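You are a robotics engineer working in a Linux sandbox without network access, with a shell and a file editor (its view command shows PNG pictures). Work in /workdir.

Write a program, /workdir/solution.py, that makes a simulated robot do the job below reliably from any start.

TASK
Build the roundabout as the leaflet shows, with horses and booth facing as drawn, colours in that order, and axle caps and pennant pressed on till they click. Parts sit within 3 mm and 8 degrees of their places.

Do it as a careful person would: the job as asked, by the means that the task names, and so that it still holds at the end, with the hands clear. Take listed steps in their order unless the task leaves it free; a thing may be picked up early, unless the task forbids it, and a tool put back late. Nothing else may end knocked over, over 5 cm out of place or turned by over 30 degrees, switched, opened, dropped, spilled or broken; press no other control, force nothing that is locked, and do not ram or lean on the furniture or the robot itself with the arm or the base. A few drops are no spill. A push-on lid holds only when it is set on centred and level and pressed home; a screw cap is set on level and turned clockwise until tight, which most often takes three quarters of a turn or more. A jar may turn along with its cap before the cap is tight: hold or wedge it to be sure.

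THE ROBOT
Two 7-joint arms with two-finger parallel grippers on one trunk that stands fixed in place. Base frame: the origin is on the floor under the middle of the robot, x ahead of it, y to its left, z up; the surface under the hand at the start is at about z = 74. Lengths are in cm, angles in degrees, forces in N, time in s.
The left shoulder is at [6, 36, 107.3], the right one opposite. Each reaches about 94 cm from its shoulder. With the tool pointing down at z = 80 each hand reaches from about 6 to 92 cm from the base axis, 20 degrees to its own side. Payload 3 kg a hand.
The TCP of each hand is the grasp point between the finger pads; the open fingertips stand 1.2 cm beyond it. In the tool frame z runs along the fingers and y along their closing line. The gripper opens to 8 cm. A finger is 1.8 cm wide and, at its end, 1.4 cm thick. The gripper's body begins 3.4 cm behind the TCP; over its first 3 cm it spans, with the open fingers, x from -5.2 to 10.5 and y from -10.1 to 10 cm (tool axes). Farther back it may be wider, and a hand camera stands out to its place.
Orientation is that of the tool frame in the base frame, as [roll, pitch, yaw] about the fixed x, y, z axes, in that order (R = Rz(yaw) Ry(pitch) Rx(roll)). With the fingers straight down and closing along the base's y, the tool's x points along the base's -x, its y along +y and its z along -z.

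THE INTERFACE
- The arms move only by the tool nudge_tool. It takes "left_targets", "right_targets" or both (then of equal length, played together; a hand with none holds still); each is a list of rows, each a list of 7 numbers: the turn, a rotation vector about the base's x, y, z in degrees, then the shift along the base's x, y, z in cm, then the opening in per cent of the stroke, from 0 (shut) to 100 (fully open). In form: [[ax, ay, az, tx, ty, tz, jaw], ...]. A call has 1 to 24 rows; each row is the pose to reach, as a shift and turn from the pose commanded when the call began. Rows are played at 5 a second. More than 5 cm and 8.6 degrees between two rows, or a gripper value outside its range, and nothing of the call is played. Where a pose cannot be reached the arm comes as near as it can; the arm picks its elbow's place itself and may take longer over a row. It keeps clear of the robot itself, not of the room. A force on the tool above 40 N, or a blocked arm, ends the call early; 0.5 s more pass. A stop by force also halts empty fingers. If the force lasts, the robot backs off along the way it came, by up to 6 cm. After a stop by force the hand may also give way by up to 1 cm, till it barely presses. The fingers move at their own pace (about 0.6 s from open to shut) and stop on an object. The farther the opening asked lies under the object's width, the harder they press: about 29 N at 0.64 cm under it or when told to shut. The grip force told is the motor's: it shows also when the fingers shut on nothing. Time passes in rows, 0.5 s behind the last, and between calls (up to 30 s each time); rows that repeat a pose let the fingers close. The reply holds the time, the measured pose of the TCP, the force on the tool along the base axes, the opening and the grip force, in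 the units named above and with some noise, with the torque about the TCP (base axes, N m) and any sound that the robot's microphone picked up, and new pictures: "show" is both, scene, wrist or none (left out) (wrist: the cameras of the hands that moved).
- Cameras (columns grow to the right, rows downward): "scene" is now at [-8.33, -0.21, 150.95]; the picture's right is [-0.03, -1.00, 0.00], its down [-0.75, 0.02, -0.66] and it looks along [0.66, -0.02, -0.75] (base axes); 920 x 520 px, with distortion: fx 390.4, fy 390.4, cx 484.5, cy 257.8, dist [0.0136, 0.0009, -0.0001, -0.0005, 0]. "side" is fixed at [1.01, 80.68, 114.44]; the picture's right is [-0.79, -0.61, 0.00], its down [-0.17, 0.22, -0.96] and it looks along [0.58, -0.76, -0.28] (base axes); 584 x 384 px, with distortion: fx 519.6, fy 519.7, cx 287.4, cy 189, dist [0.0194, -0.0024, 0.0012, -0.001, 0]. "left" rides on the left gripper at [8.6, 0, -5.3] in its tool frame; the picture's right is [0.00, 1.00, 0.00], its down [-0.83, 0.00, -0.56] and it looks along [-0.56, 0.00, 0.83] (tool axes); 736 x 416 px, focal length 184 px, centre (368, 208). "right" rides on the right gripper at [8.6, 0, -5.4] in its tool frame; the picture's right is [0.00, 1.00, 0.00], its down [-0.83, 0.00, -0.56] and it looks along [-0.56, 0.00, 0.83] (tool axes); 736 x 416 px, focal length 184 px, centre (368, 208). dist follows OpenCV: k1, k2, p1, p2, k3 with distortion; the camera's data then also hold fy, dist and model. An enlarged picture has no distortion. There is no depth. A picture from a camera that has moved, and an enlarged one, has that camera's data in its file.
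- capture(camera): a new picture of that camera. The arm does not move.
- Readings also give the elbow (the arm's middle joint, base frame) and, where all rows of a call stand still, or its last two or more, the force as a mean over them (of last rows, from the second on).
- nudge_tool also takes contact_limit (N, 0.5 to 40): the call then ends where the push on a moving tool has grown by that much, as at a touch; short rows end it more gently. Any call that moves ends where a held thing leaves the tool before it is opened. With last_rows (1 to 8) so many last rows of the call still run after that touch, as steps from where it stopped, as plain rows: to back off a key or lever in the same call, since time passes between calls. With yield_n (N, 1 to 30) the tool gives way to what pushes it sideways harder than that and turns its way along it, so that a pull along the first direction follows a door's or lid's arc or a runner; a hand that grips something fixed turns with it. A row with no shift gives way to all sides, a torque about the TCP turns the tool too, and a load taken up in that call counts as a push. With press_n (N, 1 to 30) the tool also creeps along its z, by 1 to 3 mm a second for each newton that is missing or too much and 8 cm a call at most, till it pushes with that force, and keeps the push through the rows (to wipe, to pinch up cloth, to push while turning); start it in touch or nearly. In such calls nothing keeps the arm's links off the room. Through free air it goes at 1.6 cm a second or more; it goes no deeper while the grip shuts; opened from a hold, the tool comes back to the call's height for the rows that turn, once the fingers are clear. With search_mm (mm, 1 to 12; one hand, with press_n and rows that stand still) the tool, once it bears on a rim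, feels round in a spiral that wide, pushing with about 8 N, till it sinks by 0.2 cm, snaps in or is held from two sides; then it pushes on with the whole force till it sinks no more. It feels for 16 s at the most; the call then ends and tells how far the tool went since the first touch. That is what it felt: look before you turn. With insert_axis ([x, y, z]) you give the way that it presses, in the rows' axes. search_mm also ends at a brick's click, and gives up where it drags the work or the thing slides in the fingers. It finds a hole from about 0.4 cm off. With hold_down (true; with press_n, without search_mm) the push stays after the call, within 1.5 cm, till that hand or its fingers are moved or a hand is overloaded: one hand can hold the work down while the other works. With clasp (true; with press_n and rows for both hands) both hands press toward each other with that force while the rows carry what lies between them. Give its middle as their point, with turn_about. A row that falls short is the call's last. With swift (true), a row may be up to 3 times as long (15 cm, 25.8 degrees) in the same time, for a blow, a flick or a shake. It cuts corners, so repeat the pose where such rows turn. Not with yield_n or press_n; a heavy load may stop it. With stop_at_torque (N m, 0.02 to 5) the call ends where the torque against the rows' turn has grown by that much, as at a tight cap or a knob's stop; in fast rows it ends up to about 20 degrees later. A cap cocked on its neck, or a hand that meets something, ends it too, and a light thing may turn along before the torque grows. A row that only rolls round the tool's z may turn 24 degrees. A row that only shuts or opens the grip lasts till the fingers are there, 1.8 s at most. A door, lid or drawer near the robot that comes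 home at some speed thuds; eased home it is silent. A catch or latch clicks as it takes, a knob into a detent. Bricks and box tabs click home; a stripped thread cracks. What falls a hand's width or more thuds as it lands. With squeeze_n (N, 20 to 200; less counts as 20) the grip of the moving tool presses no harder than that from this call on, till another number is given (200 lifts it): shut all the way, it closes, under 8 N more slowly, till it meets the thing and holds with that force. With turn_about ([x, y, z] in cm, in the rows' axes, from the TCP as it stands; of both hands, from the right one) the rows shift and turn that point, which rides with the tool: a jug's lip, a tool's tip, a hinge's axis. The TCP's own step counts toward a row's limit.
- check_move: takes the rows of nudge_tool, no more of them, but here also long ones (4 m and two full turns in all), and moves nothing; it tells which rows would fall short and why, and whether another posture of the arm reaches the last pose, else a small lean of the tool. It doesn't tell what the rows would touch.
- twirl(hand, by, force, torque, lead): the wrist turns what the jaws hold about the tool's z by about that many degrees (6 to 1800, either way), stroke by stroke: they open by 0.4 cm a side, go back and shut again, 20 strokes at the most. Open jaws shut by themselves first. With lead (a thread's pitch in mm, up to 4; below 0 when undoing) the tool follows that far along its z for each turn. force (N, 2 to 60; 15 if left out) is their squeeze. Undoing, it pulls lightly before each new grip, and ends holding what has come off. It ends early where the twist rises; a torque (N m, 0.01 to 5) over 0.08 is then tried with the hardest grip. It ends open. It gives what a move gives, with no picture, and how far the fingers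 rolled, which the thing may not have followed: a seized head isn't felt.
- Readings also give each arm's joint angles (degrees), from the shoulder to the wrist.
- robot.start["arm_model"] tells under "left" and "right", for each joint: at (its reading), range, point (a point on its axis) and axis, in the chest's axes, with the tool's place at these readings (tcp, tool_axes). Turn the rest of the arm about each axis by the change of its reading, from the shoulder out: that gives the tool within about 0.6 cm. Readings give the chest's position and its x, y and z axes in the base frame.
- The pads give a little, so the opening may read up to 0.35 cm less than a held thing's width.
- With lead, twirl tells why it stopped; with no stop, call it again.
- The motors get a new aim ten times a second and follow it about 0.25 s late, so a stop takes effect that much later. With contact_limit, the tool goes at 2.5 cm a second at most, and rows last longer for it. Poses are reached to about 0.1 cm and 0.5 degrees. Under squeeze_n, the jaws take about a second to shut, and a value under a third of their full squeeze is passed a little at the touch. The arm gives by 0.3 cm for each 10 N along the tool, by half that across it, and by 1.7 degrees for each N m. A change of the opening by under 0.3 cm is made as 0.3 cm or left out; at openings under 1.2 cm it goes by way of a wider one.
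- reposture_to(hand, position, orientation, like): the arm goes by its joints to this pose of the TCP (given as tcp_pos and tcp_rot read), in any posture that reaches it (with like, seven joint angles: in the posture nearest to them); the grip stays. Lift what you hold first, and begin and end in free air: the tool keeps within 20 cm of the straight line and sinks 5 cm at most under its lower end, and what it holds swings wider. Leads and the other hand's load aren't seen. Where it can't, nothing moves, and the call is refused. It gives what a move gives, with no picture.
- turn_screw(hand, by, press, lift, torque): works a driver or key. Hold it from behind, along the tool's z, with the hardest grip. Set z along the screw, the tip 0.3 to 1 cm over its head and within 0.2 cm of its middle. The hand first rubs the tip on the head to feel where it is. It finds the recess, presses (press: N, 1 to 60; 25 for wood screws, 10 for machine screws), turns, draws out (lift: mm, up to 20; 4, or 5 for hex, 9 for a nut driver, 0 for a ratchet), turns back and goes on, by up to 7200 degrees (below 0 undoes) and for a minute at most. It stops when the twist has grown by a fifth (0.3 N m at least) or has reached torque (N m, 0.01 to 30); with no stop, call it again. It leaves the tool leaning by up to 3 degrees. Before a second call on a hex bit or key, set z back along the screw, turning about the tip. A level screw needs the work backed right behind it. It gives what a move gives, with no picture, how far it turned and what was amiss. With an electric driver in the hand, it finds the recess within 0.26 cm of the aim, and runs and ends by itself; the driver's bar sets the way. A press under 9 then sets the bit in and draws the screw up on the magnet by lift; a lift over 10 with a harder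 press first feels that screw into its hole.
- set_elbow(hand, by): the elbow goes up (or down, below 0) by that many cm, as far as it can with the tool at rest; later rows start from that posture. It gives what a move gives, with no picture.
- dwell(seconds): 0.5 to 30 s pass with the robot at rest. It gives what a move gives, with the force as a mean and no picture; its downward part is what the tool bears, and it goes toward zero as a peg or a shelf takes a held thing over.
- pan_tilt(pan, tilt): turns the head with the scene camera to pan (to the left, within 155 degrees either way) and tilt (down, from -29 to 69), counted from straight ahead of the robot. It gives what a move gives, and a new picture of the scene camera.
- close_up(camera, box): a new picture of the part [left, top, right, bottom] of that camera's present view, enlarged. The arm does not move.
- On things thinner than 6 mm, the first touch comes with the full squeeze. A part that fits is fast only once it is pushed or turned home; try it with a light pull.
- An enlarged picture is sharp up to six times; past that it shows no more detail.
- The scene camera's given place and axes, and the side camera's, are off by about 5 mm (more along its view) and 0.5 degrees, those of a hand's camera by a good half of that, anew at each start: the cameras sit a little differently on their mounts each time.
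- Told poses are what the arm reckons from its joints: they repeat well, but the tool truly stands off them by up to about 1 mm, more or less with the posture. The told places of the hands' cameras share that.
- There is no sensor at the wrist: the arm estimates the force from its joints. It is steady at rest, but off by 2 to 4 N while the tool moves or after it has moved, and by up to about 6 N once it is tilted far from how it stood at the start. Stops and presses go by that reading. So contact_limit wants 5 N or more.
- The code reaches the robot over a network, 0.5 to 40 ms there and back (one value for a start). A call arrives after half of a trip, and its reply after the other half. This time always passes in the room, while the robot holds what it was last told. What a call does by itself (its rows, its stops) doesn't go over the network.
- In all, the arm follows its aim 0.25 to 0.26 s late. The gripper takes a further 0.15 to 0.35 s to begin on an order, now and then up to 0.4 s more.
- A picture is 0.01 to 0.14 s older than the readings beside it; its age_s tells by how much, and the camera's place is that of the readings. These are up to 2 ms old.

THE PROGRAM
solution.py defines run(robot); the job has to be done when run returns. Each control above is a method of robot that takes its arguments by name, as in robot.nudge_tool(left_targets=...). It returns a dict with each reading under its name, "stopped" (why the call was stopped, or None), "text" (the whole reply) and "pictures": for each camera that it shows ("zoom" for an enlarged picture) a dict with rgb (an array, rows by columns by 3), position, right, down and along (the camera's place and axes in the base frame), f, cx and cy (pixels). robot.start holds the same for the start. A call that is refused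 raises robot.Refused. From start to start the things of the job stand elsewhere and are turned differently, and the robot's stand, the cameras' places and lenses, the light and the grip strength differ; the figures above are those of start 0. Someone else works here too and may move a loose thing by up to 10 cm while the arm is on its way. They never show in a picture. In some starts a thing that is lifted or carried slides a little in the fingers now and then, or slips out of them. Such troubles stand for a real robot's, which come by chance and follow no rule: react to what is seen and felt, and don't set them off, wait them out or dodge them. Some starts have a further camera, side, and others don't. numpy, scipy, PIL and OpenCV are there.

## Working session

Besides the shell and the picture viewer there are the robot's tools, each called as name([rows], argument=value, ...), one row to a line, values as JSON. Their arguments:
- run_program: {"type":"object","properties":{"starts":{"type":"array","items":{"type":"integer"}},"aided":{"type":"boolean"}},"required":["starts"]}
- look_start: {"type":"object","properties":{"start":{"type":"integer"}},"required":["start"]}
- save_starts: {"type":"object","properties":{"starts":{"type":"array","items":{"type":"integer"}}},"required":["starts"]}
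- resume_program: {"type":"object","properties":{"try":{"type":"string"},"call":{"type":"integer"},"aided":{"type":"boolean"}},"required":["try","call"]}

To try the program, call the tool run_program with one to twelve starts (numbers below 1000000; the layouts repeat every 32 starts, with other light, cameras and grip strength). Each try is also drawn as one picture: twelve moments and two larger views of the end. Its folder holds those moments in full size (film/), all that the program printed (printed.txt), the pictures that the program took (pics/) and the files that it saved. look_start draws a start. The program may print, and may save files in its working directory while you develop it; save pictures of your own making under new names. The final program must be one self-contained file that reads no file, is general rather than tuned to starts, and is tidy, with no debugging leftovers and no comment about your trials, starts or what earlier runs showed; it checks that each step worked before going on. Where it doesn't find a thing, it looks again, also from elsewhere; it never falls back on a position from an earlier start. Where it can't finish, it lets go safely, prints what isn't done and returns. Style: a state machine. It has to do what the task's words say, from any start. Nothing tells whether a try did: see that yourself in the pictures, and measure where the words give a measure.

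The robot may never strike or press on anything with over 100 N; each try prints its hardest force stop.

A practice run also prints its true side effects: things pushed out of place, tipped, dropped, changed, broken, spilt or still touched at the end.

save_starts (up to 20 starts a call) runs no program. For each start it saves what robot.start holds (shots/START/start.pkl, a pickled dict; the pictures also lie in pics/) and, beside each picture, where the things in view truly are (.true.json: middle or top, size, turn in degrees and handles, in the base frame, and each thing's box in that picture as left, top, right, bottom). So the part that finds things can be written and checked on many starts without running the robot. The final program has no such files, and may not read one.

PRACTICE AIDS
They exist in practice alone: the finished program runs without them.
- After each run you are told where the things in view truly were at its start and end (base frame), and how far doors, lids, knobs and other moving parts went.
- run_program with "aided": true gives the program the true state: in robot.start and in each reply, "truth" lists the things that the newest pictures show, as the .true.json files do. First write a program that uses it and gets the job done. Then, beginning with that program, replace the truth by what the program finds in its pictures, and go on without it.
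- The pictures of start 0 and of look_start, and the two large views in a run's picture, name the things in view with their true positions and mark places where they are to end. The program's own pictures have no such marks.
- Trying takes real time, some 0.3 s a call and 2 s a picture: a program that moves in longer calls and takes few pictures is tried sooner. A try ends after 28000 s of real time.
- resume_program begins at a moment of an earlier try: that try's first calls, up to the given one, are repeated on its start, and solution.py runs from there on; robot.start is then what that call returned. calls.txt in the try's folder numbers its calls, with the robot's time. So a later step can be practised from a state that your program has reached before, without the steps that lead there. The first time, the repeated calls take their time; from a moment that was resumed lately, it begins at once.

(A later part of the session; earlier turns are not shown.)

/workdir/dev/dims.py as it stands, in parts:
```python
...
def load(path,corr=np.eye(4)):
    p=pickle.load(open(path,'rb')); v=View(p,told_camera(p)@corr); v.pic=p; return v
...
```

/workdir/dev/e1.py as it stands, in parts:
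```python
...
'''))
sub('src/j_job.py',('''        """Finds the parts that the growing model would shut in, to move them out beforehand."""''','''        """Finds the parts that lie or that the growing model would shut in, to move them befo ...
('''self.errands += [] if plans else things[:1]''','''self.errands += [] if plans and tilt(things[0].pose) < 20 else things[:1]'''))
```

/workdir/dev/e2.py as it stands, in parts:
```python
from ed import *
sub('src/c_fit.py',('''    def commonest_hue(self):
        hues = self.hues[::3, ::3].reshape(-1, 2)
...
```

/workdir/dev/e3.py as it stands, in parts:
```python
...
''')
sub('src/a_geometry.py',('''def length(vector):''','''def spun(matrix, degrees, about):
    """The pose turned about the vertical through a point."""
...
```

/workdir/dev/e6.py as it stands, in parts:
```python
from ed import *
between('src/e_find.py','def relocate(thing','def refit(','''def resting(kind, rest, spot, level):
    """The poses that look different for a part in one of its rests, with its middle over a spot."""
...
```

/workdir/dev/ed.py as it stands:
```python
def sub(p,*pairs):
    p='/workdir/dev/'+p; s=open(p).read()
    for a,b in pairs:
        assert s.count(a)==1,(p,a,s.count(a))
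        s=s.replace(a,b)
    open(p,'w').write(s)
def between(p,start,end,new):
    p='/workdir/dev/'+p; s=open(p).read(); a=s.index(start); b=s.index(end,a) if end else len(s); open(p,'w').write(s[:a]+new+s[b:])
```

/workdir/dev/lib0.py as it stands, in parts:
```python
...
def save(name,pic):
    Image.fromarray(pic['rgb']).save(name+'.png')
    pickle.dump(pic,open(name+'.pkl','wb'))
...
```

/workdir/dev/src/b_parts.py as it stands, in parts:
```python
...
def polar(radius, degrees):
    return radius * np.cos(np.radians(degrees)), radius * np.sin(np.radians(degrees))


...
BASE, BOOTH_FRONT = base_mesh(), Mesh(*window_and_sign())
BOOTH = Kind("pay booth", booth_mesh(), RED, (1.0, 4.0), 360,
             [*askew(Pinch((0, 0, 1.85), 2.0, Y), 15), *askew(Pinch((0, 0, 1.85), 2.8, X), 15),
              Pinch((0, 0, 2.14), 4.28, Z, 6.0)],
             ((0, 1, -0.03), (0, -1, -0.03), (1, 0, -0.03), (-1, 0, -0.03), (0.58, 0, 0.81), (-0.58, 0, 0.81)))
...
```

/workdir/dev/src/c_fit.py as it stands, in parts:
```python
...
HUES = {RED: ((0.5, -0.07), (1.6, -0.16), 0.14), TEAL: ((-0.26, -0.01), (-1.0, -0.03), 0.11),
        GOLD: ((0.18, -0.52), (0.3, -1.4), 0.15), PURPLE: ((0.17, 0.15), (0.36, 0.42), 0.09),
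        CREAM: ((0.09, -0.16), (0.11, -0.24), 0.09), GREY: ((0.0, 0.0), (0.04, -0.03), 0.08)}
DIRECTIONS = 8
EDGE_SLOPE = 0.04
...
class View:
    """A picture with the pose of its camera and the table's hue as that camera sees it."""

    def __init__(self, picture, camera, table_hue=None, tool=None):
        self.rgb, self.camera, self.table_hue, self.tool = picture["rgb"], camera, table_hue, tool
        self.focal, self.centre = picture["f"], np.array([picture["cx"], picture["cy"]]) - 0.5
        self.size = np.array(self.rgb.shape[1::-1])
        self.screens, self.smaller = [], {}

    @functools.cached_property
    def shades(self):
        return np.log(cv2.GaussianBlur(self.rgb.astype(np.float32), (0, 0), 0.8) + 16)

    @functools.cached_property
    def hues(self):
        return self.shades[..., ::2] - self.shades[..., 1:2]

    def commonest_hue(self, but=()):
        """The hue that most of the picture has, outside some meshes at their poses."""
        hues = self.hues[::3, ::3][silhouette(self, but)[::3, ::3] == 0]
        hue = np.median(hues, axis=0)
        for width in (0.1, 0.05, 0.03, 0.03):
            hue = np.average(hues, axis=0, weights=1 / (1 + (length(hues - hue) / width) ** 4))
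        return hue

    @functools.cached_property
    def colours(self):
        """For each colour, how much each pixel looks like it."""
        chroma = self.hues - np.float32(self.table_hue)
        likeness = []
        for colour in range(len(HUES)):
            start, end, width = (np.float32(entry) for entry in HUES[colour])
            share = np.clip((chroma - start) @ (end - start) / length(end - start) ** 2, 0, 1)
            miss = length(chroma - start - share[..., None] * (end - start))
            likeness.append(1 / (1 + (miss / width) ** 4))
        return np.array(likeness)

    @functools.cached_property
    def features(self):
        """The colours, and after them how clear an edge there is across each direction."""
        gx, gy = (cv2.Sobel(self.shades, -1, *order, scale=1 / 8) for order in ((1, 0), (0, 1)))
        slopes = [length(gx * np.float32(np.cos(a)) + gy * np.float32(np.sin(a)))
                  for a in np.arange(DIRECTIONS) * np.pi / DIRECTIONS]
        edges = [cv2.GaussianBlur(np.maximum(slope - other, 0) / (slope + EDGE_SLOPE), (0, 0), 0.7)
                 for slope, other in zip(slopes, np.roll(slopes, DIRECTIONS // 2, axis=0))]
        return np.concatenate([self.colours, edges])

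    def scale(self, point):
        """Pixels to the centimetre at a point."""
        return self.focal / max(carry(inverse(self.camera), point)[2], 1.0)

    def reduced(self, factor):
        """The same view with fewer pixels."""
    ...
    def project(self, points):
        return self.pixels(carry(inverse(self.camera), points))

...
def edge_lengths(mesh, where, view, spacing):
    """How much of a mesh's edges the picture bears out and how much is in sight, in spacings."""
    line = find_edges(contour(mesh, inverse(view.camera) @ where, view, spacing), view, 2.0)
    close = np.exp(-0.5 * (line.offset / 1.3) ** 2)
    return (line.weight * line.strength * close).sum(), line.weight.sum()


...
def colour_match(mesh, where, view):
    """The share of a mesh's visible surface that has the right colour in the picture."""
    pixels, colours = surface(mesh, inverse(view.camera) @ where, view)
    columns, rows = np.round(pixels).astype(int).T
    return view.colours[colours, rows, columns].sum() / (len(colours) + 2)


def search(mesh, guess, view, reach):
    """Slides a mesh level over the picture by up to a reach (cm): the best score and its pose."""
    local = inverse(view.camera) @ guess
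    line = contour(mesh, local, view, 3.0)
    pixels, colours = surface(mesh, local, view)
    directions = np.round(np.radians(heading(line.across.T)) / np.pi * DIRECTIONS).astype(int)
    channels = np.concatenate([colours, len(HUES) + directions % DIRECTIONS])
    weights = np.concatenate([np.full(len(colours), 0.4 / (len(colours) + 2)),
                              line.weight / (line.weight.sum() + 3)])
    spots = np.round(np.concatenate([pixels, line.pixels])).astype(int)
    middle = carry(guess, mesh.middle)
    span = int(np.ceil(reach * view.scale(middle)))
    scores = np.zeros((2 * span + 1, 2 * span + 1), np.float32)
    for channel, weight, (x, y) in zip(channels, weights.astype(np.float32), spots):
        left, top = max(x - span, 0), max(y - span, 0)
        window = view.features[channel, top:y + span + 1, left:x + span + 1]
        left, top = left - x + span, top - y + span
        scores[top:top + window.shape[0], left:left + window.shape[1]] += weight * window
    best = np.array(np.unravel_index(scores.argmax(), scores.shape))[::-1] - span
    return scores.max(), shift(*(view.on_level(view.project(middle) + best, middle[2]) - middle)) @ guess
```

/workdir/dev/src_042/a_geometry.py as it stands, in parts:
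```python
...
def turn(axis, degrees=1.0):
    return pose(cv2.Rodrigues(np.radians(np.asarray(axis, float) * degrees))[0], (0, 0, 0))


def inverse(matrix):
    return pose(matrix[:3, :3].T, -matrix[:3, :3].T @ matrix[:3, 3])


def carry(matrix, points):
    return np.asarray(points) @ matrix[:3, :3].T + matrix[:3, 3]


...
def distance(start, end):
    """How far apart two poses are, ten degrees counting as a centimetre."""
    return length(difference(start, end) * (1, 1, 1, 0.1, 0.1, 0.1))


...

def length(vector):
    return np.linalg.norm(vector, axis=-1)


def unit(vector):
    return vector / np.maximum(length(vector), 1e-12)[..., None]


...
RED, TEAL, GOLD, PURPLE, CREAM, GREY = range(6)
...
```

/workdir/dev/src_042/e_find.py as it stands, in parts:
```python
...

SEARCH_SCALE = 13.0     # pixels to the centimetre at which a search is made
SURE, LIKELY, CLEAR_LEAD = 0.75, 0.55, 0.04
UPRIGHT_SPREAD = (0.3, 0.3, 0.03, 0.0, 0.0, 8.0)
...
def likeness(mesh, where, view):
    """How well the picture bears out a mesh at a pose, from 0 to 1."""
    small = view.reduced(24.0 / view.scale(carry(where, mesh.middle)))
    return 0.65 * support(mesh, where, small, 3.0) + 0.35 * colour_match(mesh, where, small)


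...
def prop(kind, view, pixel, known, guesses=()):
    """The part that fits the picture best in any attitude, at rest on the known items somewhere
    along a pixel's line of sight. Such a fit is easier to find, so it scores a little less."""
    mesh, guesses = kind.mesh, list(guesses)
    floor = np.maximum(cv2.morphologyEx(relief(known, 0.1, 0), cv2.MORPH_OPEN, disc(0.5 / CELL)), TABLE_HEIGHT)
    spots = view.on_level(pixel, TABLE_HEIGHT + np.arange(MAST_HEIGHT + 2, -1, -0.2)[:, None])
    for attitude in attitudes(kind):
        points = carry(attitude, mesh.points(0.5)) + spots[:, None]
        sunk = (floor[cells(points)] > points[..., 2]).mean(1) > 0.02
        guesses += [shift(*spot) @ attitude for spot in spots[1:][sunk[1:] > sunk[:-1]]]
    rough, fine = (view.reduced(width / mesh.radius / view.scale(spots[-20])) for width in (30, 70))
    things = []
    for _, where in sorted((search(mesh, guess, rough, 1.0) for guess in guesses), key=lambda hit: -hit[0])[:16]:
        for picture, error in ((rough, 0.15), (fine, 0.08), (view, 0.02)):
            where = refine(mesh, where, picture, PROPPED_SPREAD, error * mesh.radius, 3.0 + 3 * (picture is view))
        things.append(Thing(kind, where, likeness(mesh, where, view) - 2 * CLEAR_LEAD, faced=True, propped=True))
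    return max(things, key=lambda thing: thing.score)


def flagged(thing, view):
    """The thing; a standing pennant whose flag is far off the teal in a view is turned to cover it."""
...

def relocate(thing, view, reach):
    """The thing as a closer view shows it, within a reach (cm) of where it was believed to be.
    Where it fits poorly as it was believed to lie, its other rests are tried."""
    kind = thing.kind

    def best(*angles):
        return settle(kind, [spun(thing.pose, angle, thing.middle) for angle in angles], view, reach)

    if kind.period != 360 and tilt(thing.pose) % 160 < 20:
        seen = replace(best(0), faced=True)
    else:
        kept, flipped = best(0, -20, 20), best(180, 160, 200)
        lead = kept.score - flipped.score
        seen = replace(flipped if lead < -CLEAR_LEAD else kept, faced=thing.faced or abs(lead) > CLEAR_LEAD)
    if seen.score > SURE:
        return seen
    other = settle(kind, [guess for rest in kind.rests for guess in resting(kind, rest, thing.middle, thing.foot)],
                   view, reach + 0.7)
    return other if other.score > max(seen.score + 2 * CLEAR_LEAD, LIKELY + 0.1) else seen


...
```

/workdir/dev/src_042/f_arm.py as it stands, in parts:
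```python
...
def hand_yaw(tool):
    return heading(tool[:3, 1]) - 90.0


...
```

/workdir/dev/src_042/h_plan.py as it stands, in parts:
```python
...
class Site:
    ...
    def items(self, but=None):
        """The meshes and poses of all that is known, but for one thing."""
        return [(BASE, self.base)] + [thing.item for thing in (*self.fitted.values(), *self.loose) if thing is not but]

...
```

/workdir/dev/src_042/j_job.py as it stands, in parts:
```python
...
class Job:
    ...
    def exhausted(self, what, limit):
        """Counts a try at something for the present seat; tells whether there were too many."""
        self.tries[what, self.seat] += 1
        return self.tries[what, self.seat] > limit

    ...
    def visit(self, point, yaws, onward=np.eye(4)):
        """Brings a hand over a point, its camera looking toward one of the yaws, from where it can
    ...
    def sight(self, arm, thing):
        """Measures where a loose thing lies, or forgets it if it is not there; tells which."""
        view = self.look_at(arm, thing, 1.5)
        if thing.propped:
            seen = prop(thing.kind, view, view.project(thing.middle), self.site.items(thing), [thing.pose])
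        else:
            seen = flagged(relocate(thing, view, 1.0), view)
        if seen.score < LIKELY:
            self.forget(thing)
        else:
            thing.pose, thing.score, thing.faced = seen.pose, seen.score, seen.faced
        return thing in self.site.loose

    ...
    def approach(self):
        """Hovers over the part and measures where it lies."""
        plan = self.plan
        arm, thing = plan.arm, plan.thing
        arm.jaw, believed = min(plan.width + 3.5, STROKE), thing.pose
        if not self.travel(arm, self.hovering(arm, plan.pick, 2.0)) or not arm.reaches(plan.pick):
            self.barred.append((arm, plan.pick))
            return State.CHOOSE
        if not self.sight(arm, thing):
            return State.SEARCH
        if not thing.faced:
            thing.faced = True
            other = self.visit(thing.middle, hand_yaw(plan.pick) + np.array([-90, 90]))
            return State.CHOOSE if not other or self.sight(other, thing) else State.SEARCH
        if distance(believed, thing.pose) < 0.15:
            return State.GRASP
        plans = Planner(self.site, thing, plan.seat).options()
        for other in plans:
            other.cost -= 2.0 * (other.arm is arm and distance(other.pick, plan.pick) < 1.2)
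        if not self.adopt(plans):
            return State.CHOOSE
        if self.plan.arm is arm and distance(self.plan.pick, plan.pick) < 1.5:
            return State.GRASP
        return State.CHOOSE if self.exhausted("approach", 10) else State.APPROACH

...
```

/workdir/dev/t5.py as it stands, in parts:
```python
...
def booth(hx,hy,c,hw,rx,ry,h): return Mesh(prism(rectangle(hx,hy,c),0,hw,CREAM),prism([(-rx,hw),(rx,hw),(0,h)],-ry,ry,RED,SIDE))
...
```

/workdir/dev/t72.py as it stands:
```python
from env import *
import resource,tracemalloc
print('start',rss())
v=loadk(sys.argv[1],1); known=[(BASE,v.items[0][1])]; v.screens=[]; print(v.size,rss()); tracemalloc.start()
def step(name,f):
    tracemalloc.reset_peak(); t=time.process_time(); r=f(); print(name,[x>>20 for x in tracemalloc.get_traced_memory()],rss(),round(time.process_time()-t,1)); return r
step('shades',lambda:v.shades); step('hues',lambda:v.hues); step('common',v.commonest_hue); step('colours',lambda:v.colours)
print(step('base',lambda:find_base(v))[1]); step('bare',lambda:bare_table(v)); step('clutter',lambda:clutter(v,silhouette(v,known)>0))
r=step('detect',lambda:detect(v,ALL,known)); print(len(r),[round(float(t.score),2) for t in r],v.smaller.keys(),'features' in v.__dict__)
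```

```bash
cd /workdir/dev; python - <<'E'
from ed import *
sub('src/e_find.py',
('''SEARCH_SCALE = 13.0     # pixels to the centimetre at which a search is made
''','''SEARCH_SCALE, SCORE_SCALE = 13.0, 24.0  # pixels to the centimetre at which a part is sought and scored
'''),
('view.reduced(24.0 / view.scale(carry(where, mesh.middle)))','view.reduced(SCORE_SCALE / view.scale(carry(where, mesh.middle)))'),
('likeness(mesh, where, view) - 2 * CLEAR_LEAD, faced=True, propped=True))','likeness(mesh, where, view) - 2 * CLEAR_LEAD, propped=True))'),
('''def relocate(thing, view, reach):''','''def fronted(booth, believed, view):
    """A booth, turned by whether the wall that a view shows has the window and the sign. Where the
    view shows neither its front nor its back well, it faces as it was believed to."""
    ways = sorted((booth.pose, booth.pose @ turn(Z, 180)), key=lambda way: distance(way, believed.pose))
    squareness = [-unit(carry(inverse(way), view.camera[:3, 3]) - BOOTH_FRONT.middle)[1] for way in ways]
    toward, small = np.argmax(squareness), view.reduced(SCORE_SCALE / view.scale(booth.middle))
    found, visible = edge_lengths(BOOTH_FRONT, ways[toward], small, 3.0)
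    if squareness[toward] < 0.3 or visible < 2 * small.scale(booth.middle):
        return replace(booth, pose=ways[0], faced=believed.faced and distance(ways[0], believed.pose) < 4)
    return replace(booth, pose=ways[toward if found > 0.42 * visible else 1 - toward], faced=True)


def relocate(thing, view, reach):'''))
sub('src/j_job.py',
('''            seen = prop(thing.kind, view, view.project(thing.middle), self.site.items(thing), [thing.pose])
        else:
            seen = flagged(relocate(thing, view, 1.0), view)
''','''            seen = prop(thing.kind, view, view.project(thing.middle), self.site.items(thing), [thing.pose])
            seen.faced = True
        else:
            seen = flagged(relocate(thing, view, 1.0), view)
        if thing.kind is BOOTH:
            seen = fronted(seen, thing, view)
'''),
('''        if not thing.faced:
            thing.faced = True
            other = self.visit(thing.middle, hand_yaw(plan.pick) + np.array([-90, 90]))
''','''        if not thing.faced and not self.exhausted(("side", thing), 3 if thing.kind is BOOTH else 1):
            aside = 65 + 25 * (self.tries[("side", thing), self.seat] % 3)
            other = self.visit(thing.middle, hand_yaw(plan.pick) + np.array([-aside, aside]))
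'''))
between('src/c_fit.py','''    @functools.cached_property
    def colours(self):''','''    def scale(self, point):''','''    @functools.cached_property
    def colours(self):
        """For each colour, how much each pixel looks like it."""
        likeness = np.empty((len(HUES), *self.rgb.shape[:2]), np.float16)
        for colour, entries in HUES.items():
            start, end, width = map(np.float32, entries)
            miss = self.hues - (np.float32(self.table_hue) + start)
            miss -= np.clip(miss @ (end - start) / length(end - start) ** 2, 0, 1)[..., None] * (end - start)
            likeness[colour] = 1 / (1 + (dot(miss, miss) / width ** 2) ** 2)
        return likeness

    @functools.cached_property
    def features(self):
        """The colours, and after them how clear an edge there is across each direction, in 255ths."""
        gradients = [cv2.Sobel(self.shades, -1, *order, scale=1 / 8) for order in ((1, 0), (0, 1))]
        squares = [dot(one, other) for one, other in itertools.combinations_with_replacement(gradients, 2)]
        del gradients

        def slope(degrees):
            x, y = np.float32(polar(1, degrees))
            return np.sqrt(np.abs(x * x * squares[0] + 2 * x * y * squares[1] + y * y * squares[2]))

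        def edge(degrees):
            across = slope(degrees)
            return cv2.GaussianBlur(np.maximum(across - slope(degrees + 90), 0) / (across + EDGE_SLOPE), (0, 0), 0.7)

        layers = itertools.chain(self.colours, map(edge, np.arange(DIRECTIONS) * 180 / DIRECTIONS))
        return [cv2.convertScaleAbs(np.float32(layer), alpha=255) for layer in layers]

''')
sub('src/c_fit.py',
('for channel, weight, (x, y) in zip(channels, weights.astype(np.float32), spots):','for channel, weight, (x, y) in zip(channels, np.float32(weights / 255), spots):'),
('view.features[channel, top:y + span + 1, left:x + span + 1]','view.features[channel][top:y + span + 1, left:x + span + 1]'),
('view.colours[colours, rows, columns].sum() /','view.colours[colours, rows, columns].sum(dtype=float) /'))
sub('src/a_geometry.py',('''def length(vector):''','''def dot(one, other):
    return np.einsum("...i,...i", one, other)


def length(vector):'''))
E
grep -n "\.colours\[" src/*.py | cut -c1-170; grep -n "def between" -A8 ed.py; python -c "import numpy; print(numpy.__version__)"; python t72.py 042_start920402
```

```text
src/c_fit.py:250:    return pixels[own], mesh.colours[which[own]]
src/c_fit.py:257:    return view.colours[colours, rows, columns].sum(dtype=float) / (len(colours) + 2)
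src/e_find.py:105:    teal = (view.colours[TEAL] - 0.4) * (1 - pole) / view.scale(thing.middle) ** 2
src/e_find.py:191:        mask &= view.colours[GREY] > 0.4
src/e_find.py:193:        mask = view.colours[colour] > 0.5
src/e_find.py:205:        for corners, own in zip(view.pixels(local).transpose(1, 0, 2)[shown], mesh.colours[shown]):
7:def between(p,start,end,new):
8-    p='/workdir/dev/'+p; s=open(p).read(); a=s.index(start); b=s.index(end,a) if end else len(s); open(p,'w').write(s[:a]+new+s[b:])
2.3.5
start (99, 99)
[2216  884] (104, 104)
shades [22, 44] (150, 150) 0.1
hues [37, 37] (150, 150) 0.0
common [37, 44] (151, 151) 0.0
colours [59, 97] (173, 218) 0.3
base [108, 159] (272, 271) 19.4
0.9017182850772263
bare [110, 153] (273, 273) 0.2
clutter [115, 157] (273, 273) 0.1
detect [108, 155] (275, 274) 88.7
18 [0.91, 0.89, 0.88, 0.88, 0.88, 0.85, 0.84, 0.84, 0.83, 0.83, 0.83, 0.82, 0.82, 0.81, 0.81, 0.81, 0.78, 0.78] dict_keys([2]) True
```

```bash
cd /workdir/dev; python - <<'E'
from ed import *
sub('src/e_find.py',('teal = (view.colours[TEAL] - 0.4)','teal = (np.float32(view.colours[TEAL]) - 0.4)'))
E
cd ../runs; grep -n -B3 -A3 "833MB" 042_start920402/log.txt | head -12 | cut -c1-200; awk '{print $4,$5,$6,$7,$8}' 041_start725786/calls.txt | sort | uniq -c; cat 041_start725786/printed.txt; ls 041_start725786/film; grep -n "call " 042_start725786/log.txt | grep -v "TRUTH\|snap\|click" | cut -c1-220 | head -20
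```

```text
166-   #89 relocate purple drum 0.07 moved [ 0.29 -0.04 -0.    0.    0.   -1.92] at [ 72.55 -23.59  74.  ] yaw 17.2 tilt 0.0 
167-[469] approach->SEARCH  (0.5s 603MB)
168-   #90 detect 1/1 [('purple drum', 0.8, [82.2, -23.2], 0)]
169:[478] search->CHOOSE  (2.0s 833MB)
170:[478] choose->APPROACH purple drum right seat c0.7 w2.4 pick [ 82.02 -23.13  75.88] y158 l-38 place [74.78  7.84 83.08] y-75 l-38 (1.0s 833MB)
171-   #91 relocate purple drum 0.83 moved [-0.09 -0.07 -0.    0.    0.    0.45] at [ 82.1  -23.26  74.  ] yaw 23.6 tilt 0.0 
172:[483] approach->GRASP purple drum right seat c0.7 w2.4 pick [ 81.93 -23.19  75.88] y159 l-38 place [74.78  7.84 83.08] y-75 l-38 (0.3s 833MB)
173:[487] grasp->CARRY open 2.3 F [ 2.7  1.5 -0.4] off  (0.0s 833MB)
174-   #92 refit purple drum 0.85 moved [ 0.   -0.02 -0.   -0.14  0.25 -0.03] at [ 82.05 -23.26  75.98] yaw 23.7 tilt 0.3 
175-   call 491 reposture_to REFUSED it found no way there; nothing moved right [75.  8. 96.]
176-   #93 refit purple drum 0.89 moved [ 0.    0.01 -0.   -0.11 -0.11  0.02] at [74.76  7.98 89.47] yaw 150.4 tilt 0.2 
177-   #94 seat [ 0.03 -0.01 -0.   -0.02 -0.01 -0.21] 0.85
     63 check_move    
    199 close_up    
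    517 nudge_tool    
      5 pan_tilt    
    123 reposture_to    
The thrust collar slipped out of the fingers.
The teal horse slipped out of the fingers.
The teal horse slipped out of the fingers.
The roundabout is built.
00_0s.png
01_35s.png
02_117s.png
03_166s.png
04_264s.png
05_372s.png
06_557s.png
07_737s.png
08_920s.png
09_1076s.png
10_1321s.png
11_1509s.png
27:   call 101: stopped in row 7 (left hand): the force on the tool changed by as much {} [([42.14, 16.26, 76.86], [-2.3, 2.9, -0.7])]
55:   call 168 reposture_to REFUSED it found no way there; nothing moved left [69.  8. 94.]
65:   call 198 reposture_to REFUSED it found no way there; nothing moved left [ 70.   8. 100.]
117:   call 334 reposture_to REFUSED it found no way there; nothing moved left [70.  8. 98.]
137:   call 388 reposture_to REFUSED it found no way there; nothing moved right [73.  0. 96.]
138:   call 390: stopped (right hand): the held thing left the tool; the commanded pose {'heard': 'thud', 'stopped (right hand)': 'the held thing left the tool; the commanded pose is now the measured one'} []
```

View /workdir/runs/041_start725786/film.png

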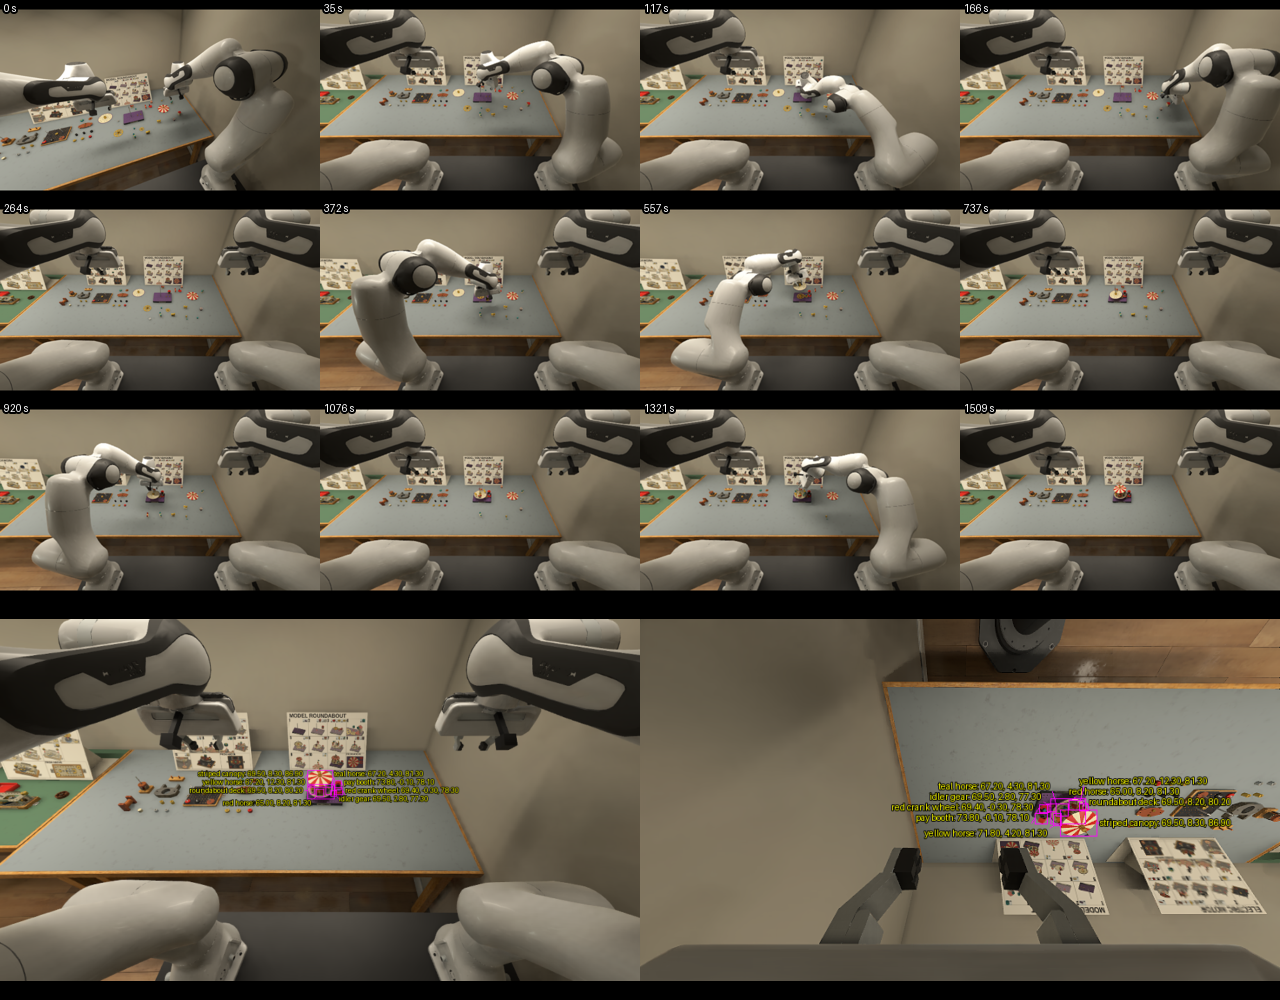

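```bash
cd /workdir/runs/041_start725786; awk '{a=substr($4,1,1); if($4=="check_move")a="k"; if($4=="close_up")a="C"; if($4=="pan_tilt")a="\nPAN"; d=$2-p; p=$2; if(a=="C") printf "C%d ",$1; else if (a=="k") printf "k "; else printf "%s%.1f ",a,d}' calls.txt | sed -n '4,6p' | cut -c1-2600
```

```text
PAN1.1 C282 C283 C284 C285 n3.1 r2.5 n2.3 k C290 n1.6 n2.5 n2.2 n1.3 C295 n1.7 r2.5 n0.8 n3.7 k C301 C302 n1.5 n2.6 n3.1 n2.8 n1.6 n1.8 C309 n1.9 r3.2 n1.3 r2.6 n1.6 k C316 n1.6 n1.6 n1.9 n1.2 C321 n1.3 r2.4 n2.7 k C326 C327 n1.5 n2.5 n3.2 n2.3 n1.7 n1.9 C334 n1.8 r3.1 n1.0 r3.3 n1.5 k C341 n2.6 n1.6 n1.9 n1.2 C346 n3.5 r2.7 n1.0 r1.6 r1.6 n3.6 k C354 C355 n1.5 n2.5 n4.5 n1.8 n1.7 n3.1 n1.9 C363 n3.7 r3.5 n1.4 r2.5 r2.6 n1.6 k C371 n3.3 n1.5 n1.8 n1.1 C376 n1.6 r2.0 n1.4 n3.7 k C382 C383 C384 n1.2 C386 n1.3 n2.1 n1.8 n1.6 n2.2 C392 n2.5 r2.8 r2.8 n1.2 r2.4 n1.5 k C400 n1.6 n1.8 n1.9 n1.2 C405 n1.6 r2.3 n1.0 n3.7 k C411 C412 n1.3 n2.3 C415 n2.2 n2.2 n1.9 C419 n3.0 r3.4 n1.2 n3.7 k C425 n3.5 r1.7 n1.7 C429 n9.4 r2.6 n3.4 C433 n13.7 n2.3 n2.4 n2.3 n3.3 n2.0 n1.5 C441 n12.1 r2.6 r2.6 
PAN1.1 C446 C447 C448 C449 n11.2 r2.7 n2.3 C453 n8.1 n2.6 n1.9 n2.5 n1.5 n3.0 n1.5 n1.6 C462 n12.0 r2.9 r2.8 n2.3 C467 n8.1 n2.4 n1.9 n2.4 n1.3 n3.4 n2.6 n1.5 C476 n9.0 r2.8 r2.8 n2.4 C481 n8.2 n2.3 n2.0 n2.3 n1.2 n3.3 n2.6 n1.6 C490 n12.2 r2.6 r2.6 n1.0 n3.7 k C497 n1.7 n1.5 n2.0 n1.1 C502 n1.4 r3.7 r3.6 n1.0 n3.5 k C509 C510 C511 n1.3 C513 n1.2 n2.1 n2.0 n1.6 n2.0 C519 n2.6 r2.3 n2.0 C523 n8.3 n2.3 n2.0 n2.3 n3.8 n3.5 n2.8 n1.5 C532 n12.1 r1.4 n1.4 n3.7 k C538 n1.6 n1.6 n1.9 n1.2 C543 n1.4 r2.1 n3.8 k C548 C549 n1.3 n2.3 C552 n1.2 n1.8 n2.2 n2.0 C557 n2.3 r2.4 r2.3 n1.3 n3.8 k C564 n2.3 n1.7 n1.8 n1.1 C569 n1.5 r3.2 r2.9 n0.9 n3.8 k C576 C577 n1.2 n2.4 C580 n2.2 n2.0 n2.0 C584 n1.9 r2.6 r2.7 n1.3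 n3.8 k C591 n2.2 n1.7 n1.8 n1.1 C596 n1.5 r2.1 n1.2 n3.7 k C602 C603 n1.3 n2.3 C606 n2.2 n2.2 n1.9 C610 n2.2 r3.2 n0.9 r3.2 n1.5 k C617 n2.0 n1.8 n1.9 n1.2 C622 n1.5 r2.0 n0.9 n3.7 k C628 C629 n1.3 n2.3 C632 n1.9 n2.2 n2.0 C636 n1.9 r3.4 n0.8 r3.1 n1.5 k C643 n1.7 n1.7 n2.0 n1.1 C648 n1.3 n0.9 r2.5 
PAN1.0 C653 C654 C655 C656 n4.0 r3.1 n1.6 k C661 n2.7 r2.0 n3.2 k C666 n1.7 n1.6 n1.9 n1.2 C671 n0.9 r3.0 n1.6 k C676 n1.3 n2.0 n1.7 n1.4 n2.0 C682 n2.4 r1.8 n3.2 k C687 n1.6 n1.8 n1.9 n1.2 C692 n1.1 r2.5 r1.8 n2.6 r1.8 n2.1 C699 n3.2 r2.7 n1.2 r2.8 n1.6 k C706 n1.7 n1.6 n1.9 n1.1 C711 n1.0 r1.6 n1.5 k C716 n1.3 n1.9 n2.0 n1.4 n2.0 C722 n2.1 r2.7 n1.0 r3.3 n1.6 k C729 n1.7 n1.7 n2.0 n1.1 C734 n1.1 r2.4 r2.4 n2.9 k C740 n1.2 n2.2 n1.7 n1.6 n2.0 C746 n1.7 r3.4 n1.2 r3.3 k C752 n1.6 n1.7 n1.8 n1.1 C757 n1.3 r2.0 n2.9 k C762 C763 n1.3 n2.3 C766 n2.1 n2.2 n2.0 C770 n3.4 r3.7 n1.4 n3.7 k C776 n3.0 n1.7 n2.0 n1.1 C781 n1.7 r2.2 n2.0 k C786 C787 n1.7 C789 C790 n1.6 n2.6 n3.5 n1.8 n1.9 n2.6 n2.0 C798 n1.8 r3.5 r3.5 n3.1 k C804 n1.6 n1.7 n2.0 n1.1 C809 n1.6 r1.5 n2.7 k C814 C815 n1.2 r1.2 n2.3 k C820 C821 n1.6 n2.6 n2.7 n1.8 n1.9 n2.1 n1.9 C829 n2.3 r3.4 r3.3 n1.4 n3.7 k C836 n1.7 n1.5 n2.0 n1.1 C841 n1.6 r3.3 r3.3 n2.5 k C847 C848 n1.6 n2.5 n1.8 n1.7 n2.0 n1.4 n2.0 C856 n2.6 r3.3 n1.4 n3.7 k C862 n2.5 n1.7 n2.0 n1.1 C867 n1.2 r2.6 r2.6 n3.1 k C873 n1.2 n2.2 n1.7 n1.9 n1.9 C879 n1.7 r3.5 n1.0 r3.4 n1.6 k C886 n2.2 n1.8 n1.9 n1.2 C891 n1.6 r2.8 n2.6 k C896 C897 n1.7 n2.5 n3.2 n3.1 n2.6 n1.8 n2.0 C905 n1.3 r2.8 
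```

```bash
cd /workdir/runs/041_start725786; python - <<'E'
from PIL import Image, ImageDraw
ns=[419,425,429,433,441,453,462,467,476,481,490,497,519,523,532,538]
W,H=440,249
S=Image.new('RGB',(4*W,4*H))
for i,n in enumerate(ns):
    im=Image.open(f'pics/{n:03d}_zoom.png').convert('RGB').rotate(180).resize((W,H)).point(lambda v:min(255,int(v*1.4))); ImageDraw.Draw(im).text((4,4),str(n),fill=(255,255,0)); S.paste(im,(i%4*W,i//4*H))
S.save('/workdir/dev/s1.png')
E
python - <<'E'
import json
for n in (419,425,429,433,441,453,462,467,476,481,490,523,532):
    d=json.load(open(f'/workdir/runs/041_start725786/pics/{n:03d}_zoom.json')); print(n,{k:([round(x,2) for x in v] if isinstance(v,list) else v) for k,v in d.items() if k in('position','along','right','camera')})
E
```

```text
Traceback (most recent call last):
  File "<stdin>", line 6, in <module>
FileNotFoundError: [Errno 2] No such file or directory: 'pics/419_zoom.png'
Traceback (most recent call last):
  File "<stdin>", line 3, in <module>
FileNotFoundError: [Errno 2] No such file or directory: '/workdir/runs/041_start725786/pics/419_zoom.json'
```

View /workdir/dev/s1.png

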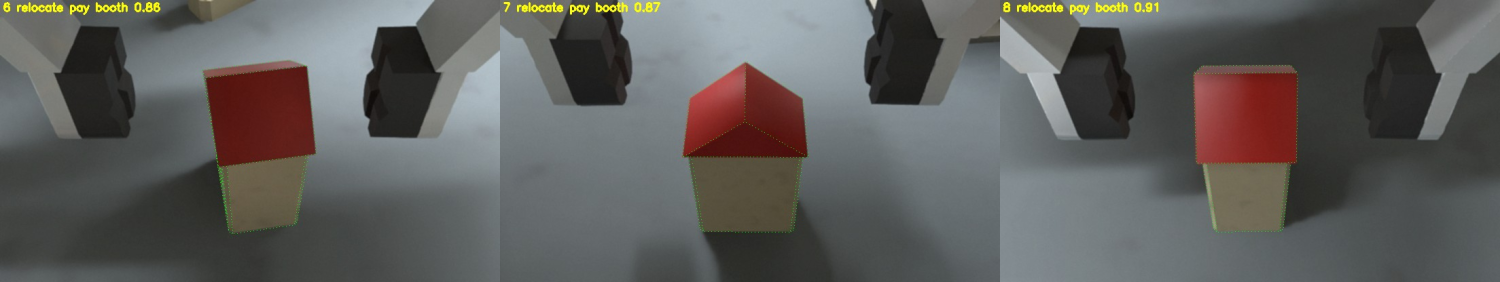

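```bash
cd /workdir/runs/041_start725786; ls pics/*.png | sed 's/pics.//; s/.png//' | tr '\n' ' ' | cut -c1-3000; echo; grep close_up calls.txt | awk '{printf "%s ",$1}' | cut -c1-900
```

```text
000_left 000_right 000_scene 000_side 006_scene 007_zoom 008_zoom 009_zoom 010_zoom 014_zoom 017_zoom 021_zoom 024_zoom 031_zoom 034_zoom 038_zoom 041_zoom 047_zoom 053_zoom 060_zoom 068_zoom 076_zoom 082_zoom 089_zoom 096_zoom 103_zoom 108_zoom 114_zoom 120_zoom 127_zoom 128_zoom 130_zoom 131_zoom 134_zoom 140_zoom 149_zoom 154_zoom 161_zoom 162_zoom 169_zoom 175_zoom 180_zoom 186_zoom 187_zoom 191_scene 192_zoom 193_zoom 194_zoom 195_zoom 200_zoom 206_zoom 211_zoom 212_zoom 221_zoom 228_zoom 233_zoom 238_zoom 239_zoom 250_zoom 256_zoom 261_zoom 268_zoom 269_zoom 278_zoom 285_zoom 290_zoom 296_zoom 297_zoom 305_zoom 313_zoom 316_scene 317_zoom 318_zoom 319_zoom 320_zoom 325_zoom 330_zoom 337_zoom 338_zoom 345_zoom 352_zoom 358_zoom 363_zoom 364_zoom 371_zoom 379_zoom 384_zoom 394_zoom 395_zoom 403_zoom 412_zoom 417_zoom 423_zoom 424_zoom 425_zoom 427_zoom 433_zoom 442_zoom 447_zoom 453_zoom 454_zoom 457_zoom 462_zoom 468_zoom 472_zoom 477_zoom 485_zoom 490_scene 491_zoom 492_zoom 493_zoom 494_zoom 498_zoom 508_zoom 513_zoom 523_zoom 528_zoom 537_zoom 545_zoom 550_zoom 557_zoom 558_zoom 559_zoom 561_zoom 567_zoom 572_zoom 581_zoom 587_zoom 593_zoom 598_zoom 599_zoom 602_zoom 607_zoom 614_zoom 619_zoom 627_zoom 628_zoom 631_zoom 635_zoom 642_zoom 647_zoom 653_zoom 654_zoom 657_zoom 661_zoom 669_zoom 674_zoom 680_zoom 681_zoom 684_zoom 688_zoom 695_zoom 700_zoom 704_scene 705_zoom 706_zoom 707_zoom 708_zoom 713_zoom 718_zoom 723_zoom 728_zoom 734_zoom 739_zoom 744_zoom 752_zoom 759_zoom 764_zoom 769_zoom 775_zoom 782_zoom 787_zoom 793_zoom 800_zoom 806_zoom 811_zoom 816_zoom 817_zoom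 820_zoom 824_zoom 830_zoom 835_zoom 840_zoom 841_zoom 843_zoom 844_zoom 853_zoom 859_zoom 864_zoom 869_zoom 870_zoom 875_zoom 876_zoom 884_zoom 892_zoom 897_zoom 903_zoom 904_zoom 912_zoom 918_zoom 923_zoom 929_zoom 935_zoom 943_zoom 948_zoom 953_zoom 954_zoom 962_zoom 

6 7 8 9 12 15 18 21 26 29 32 35 40 45 50 57 63 68 74 80 86 90 95 100 106 107 109 110 113 118 126 131 137 138 144 150 155 160 161 166 167 168 169 174 179 184 185 193 199 204 209 210 219 225 230 236 237 245 252 257 262 263 271 278 282 283 284 285 290 295 301 302 309 316 321 326 327 334 341 346 354 355 363 371 376 382 383 384 386 392 400 405 411 412 415 419 425 429 433 441 446 447 448 449 453 462 467 476 481 490 497 502 509 510 511 513 519 523 532 538 543 548 549 552 557 564 569 576 577 580 584 591 596 602 603 606 610 617 622 628 629 632 636 643 648 653 654 655 656 661 666 671 676 682 687 692 699 706 711 716 722 729 734 740 746 752 757 762 763 766 770 776 781 786 787 789 790 798 804 809 814 815 820 821 829 836 841 847 848 856 862 867 873 879 886 891 896 897 905 
```

```bash
cd /workdir/runs/041_start725786; cat > /workdir/dev/mont.py <<'E'
import sys,glob,json
from PIL import Image, ImageDraw
run=glob.glob('/workdir/runs/'+sys.argv[1])[0]; cols=int(sys.argv[2]); ns=list(map(int,sys.argv[3:]))
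calls=[int(l.split()[0]) for l in open(run+'/calls.txt') if 'close_up' in l]; pics=sorted(glob.glob(run+'/pics/*_zoom.png'),key=lambda p:int(p.split('/')[-1].split('_')[0]))
m=dict(zip(calls,pics)); W=1760//cols; H=W*416//736
S=Image.new('RGB',(cols*W,-(-len(ns)//cols)*H))
for i,n in enumerate(ns):
    im=Image.open(m[n]).convert('RGB').rotate(180).resize((W,H)).point(lambda v:min(255,int(v*1.4))); ImageDraw.Draw(im).text((4,4),str(n),fill=(255,255,0)); S.paste(im,(i%cols*W,i//cols*H))
    d=json.load(open(m[n][:-3]+'json')); print(n,{k:[round(x,2) for x in v] for k,v in d.items() if k in('position','right')})
S.save('/workdir/dev/s1.png')
E
python /workdir/dev/mont.py 041_start725786 4 419 425 429 433 441 453 462 467 476 481 490 497 519 523 532 538
```

```text
419 {'position': [74.16, 4.6, 98.12], 'right': [-1.0, 0.0, 0.0]}
425 {'position': [77.92, 14.09, 82.46], 'right': [0.74, 0.67, -0.0]}
429 {'position': [82.71, 16.81, 85.25], 'right': [0.98, 0.18, 0.0]}
433 {'position': [78.22, 8.2, 92.84], 'right': [-0.0, -1.0, -0.0]}
441 {'position': [78.16, 15.01, 99.45], 'right': [-0.0, -1.0, 0.01]}
453 {'position': [60.7, 13.11, 96.57], 'right': [0.07, 1.0, 0.0]}
462 {'position': [61.05, 14.46, 99.58], 'right': [0.06, 1.0, -0.01]}
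467 {'position': [78.04, 13.78, 96.6], 'right': [-0.03, -1.0, 0.0]}
476 {'position': [78.09, 14.93, 97.01], 'right': [-0.01, -1.0, 0.0]}
481 {'position': [60.68, 14.98, 96.61], 'right': [0.04, 1.0, -0.0]}
490 {'position': [60.85, 15.04, 97.17], 'right': [0.0, 1.0, -0.01]}
497 {'position': [90.61, 8.09, 87.04], 'right': [0.2, -0.98, 0.0]}
519 {'position': [47.98, 11.19, 87.69], 'right': [-1.0, -0.01, 0.0]}
523 {'position': [60.67, 15.41, 92.88], 'right': [0.04, 1.0, -0.0]}
532 {'position': [60.88, 8.02, 97.05], 'right': [-0.0, 1.0, -0.01]}
538 {'position': [44.53, 18.14, 88.36], 'right': [-0.0, 1.0, -0.0]}
```

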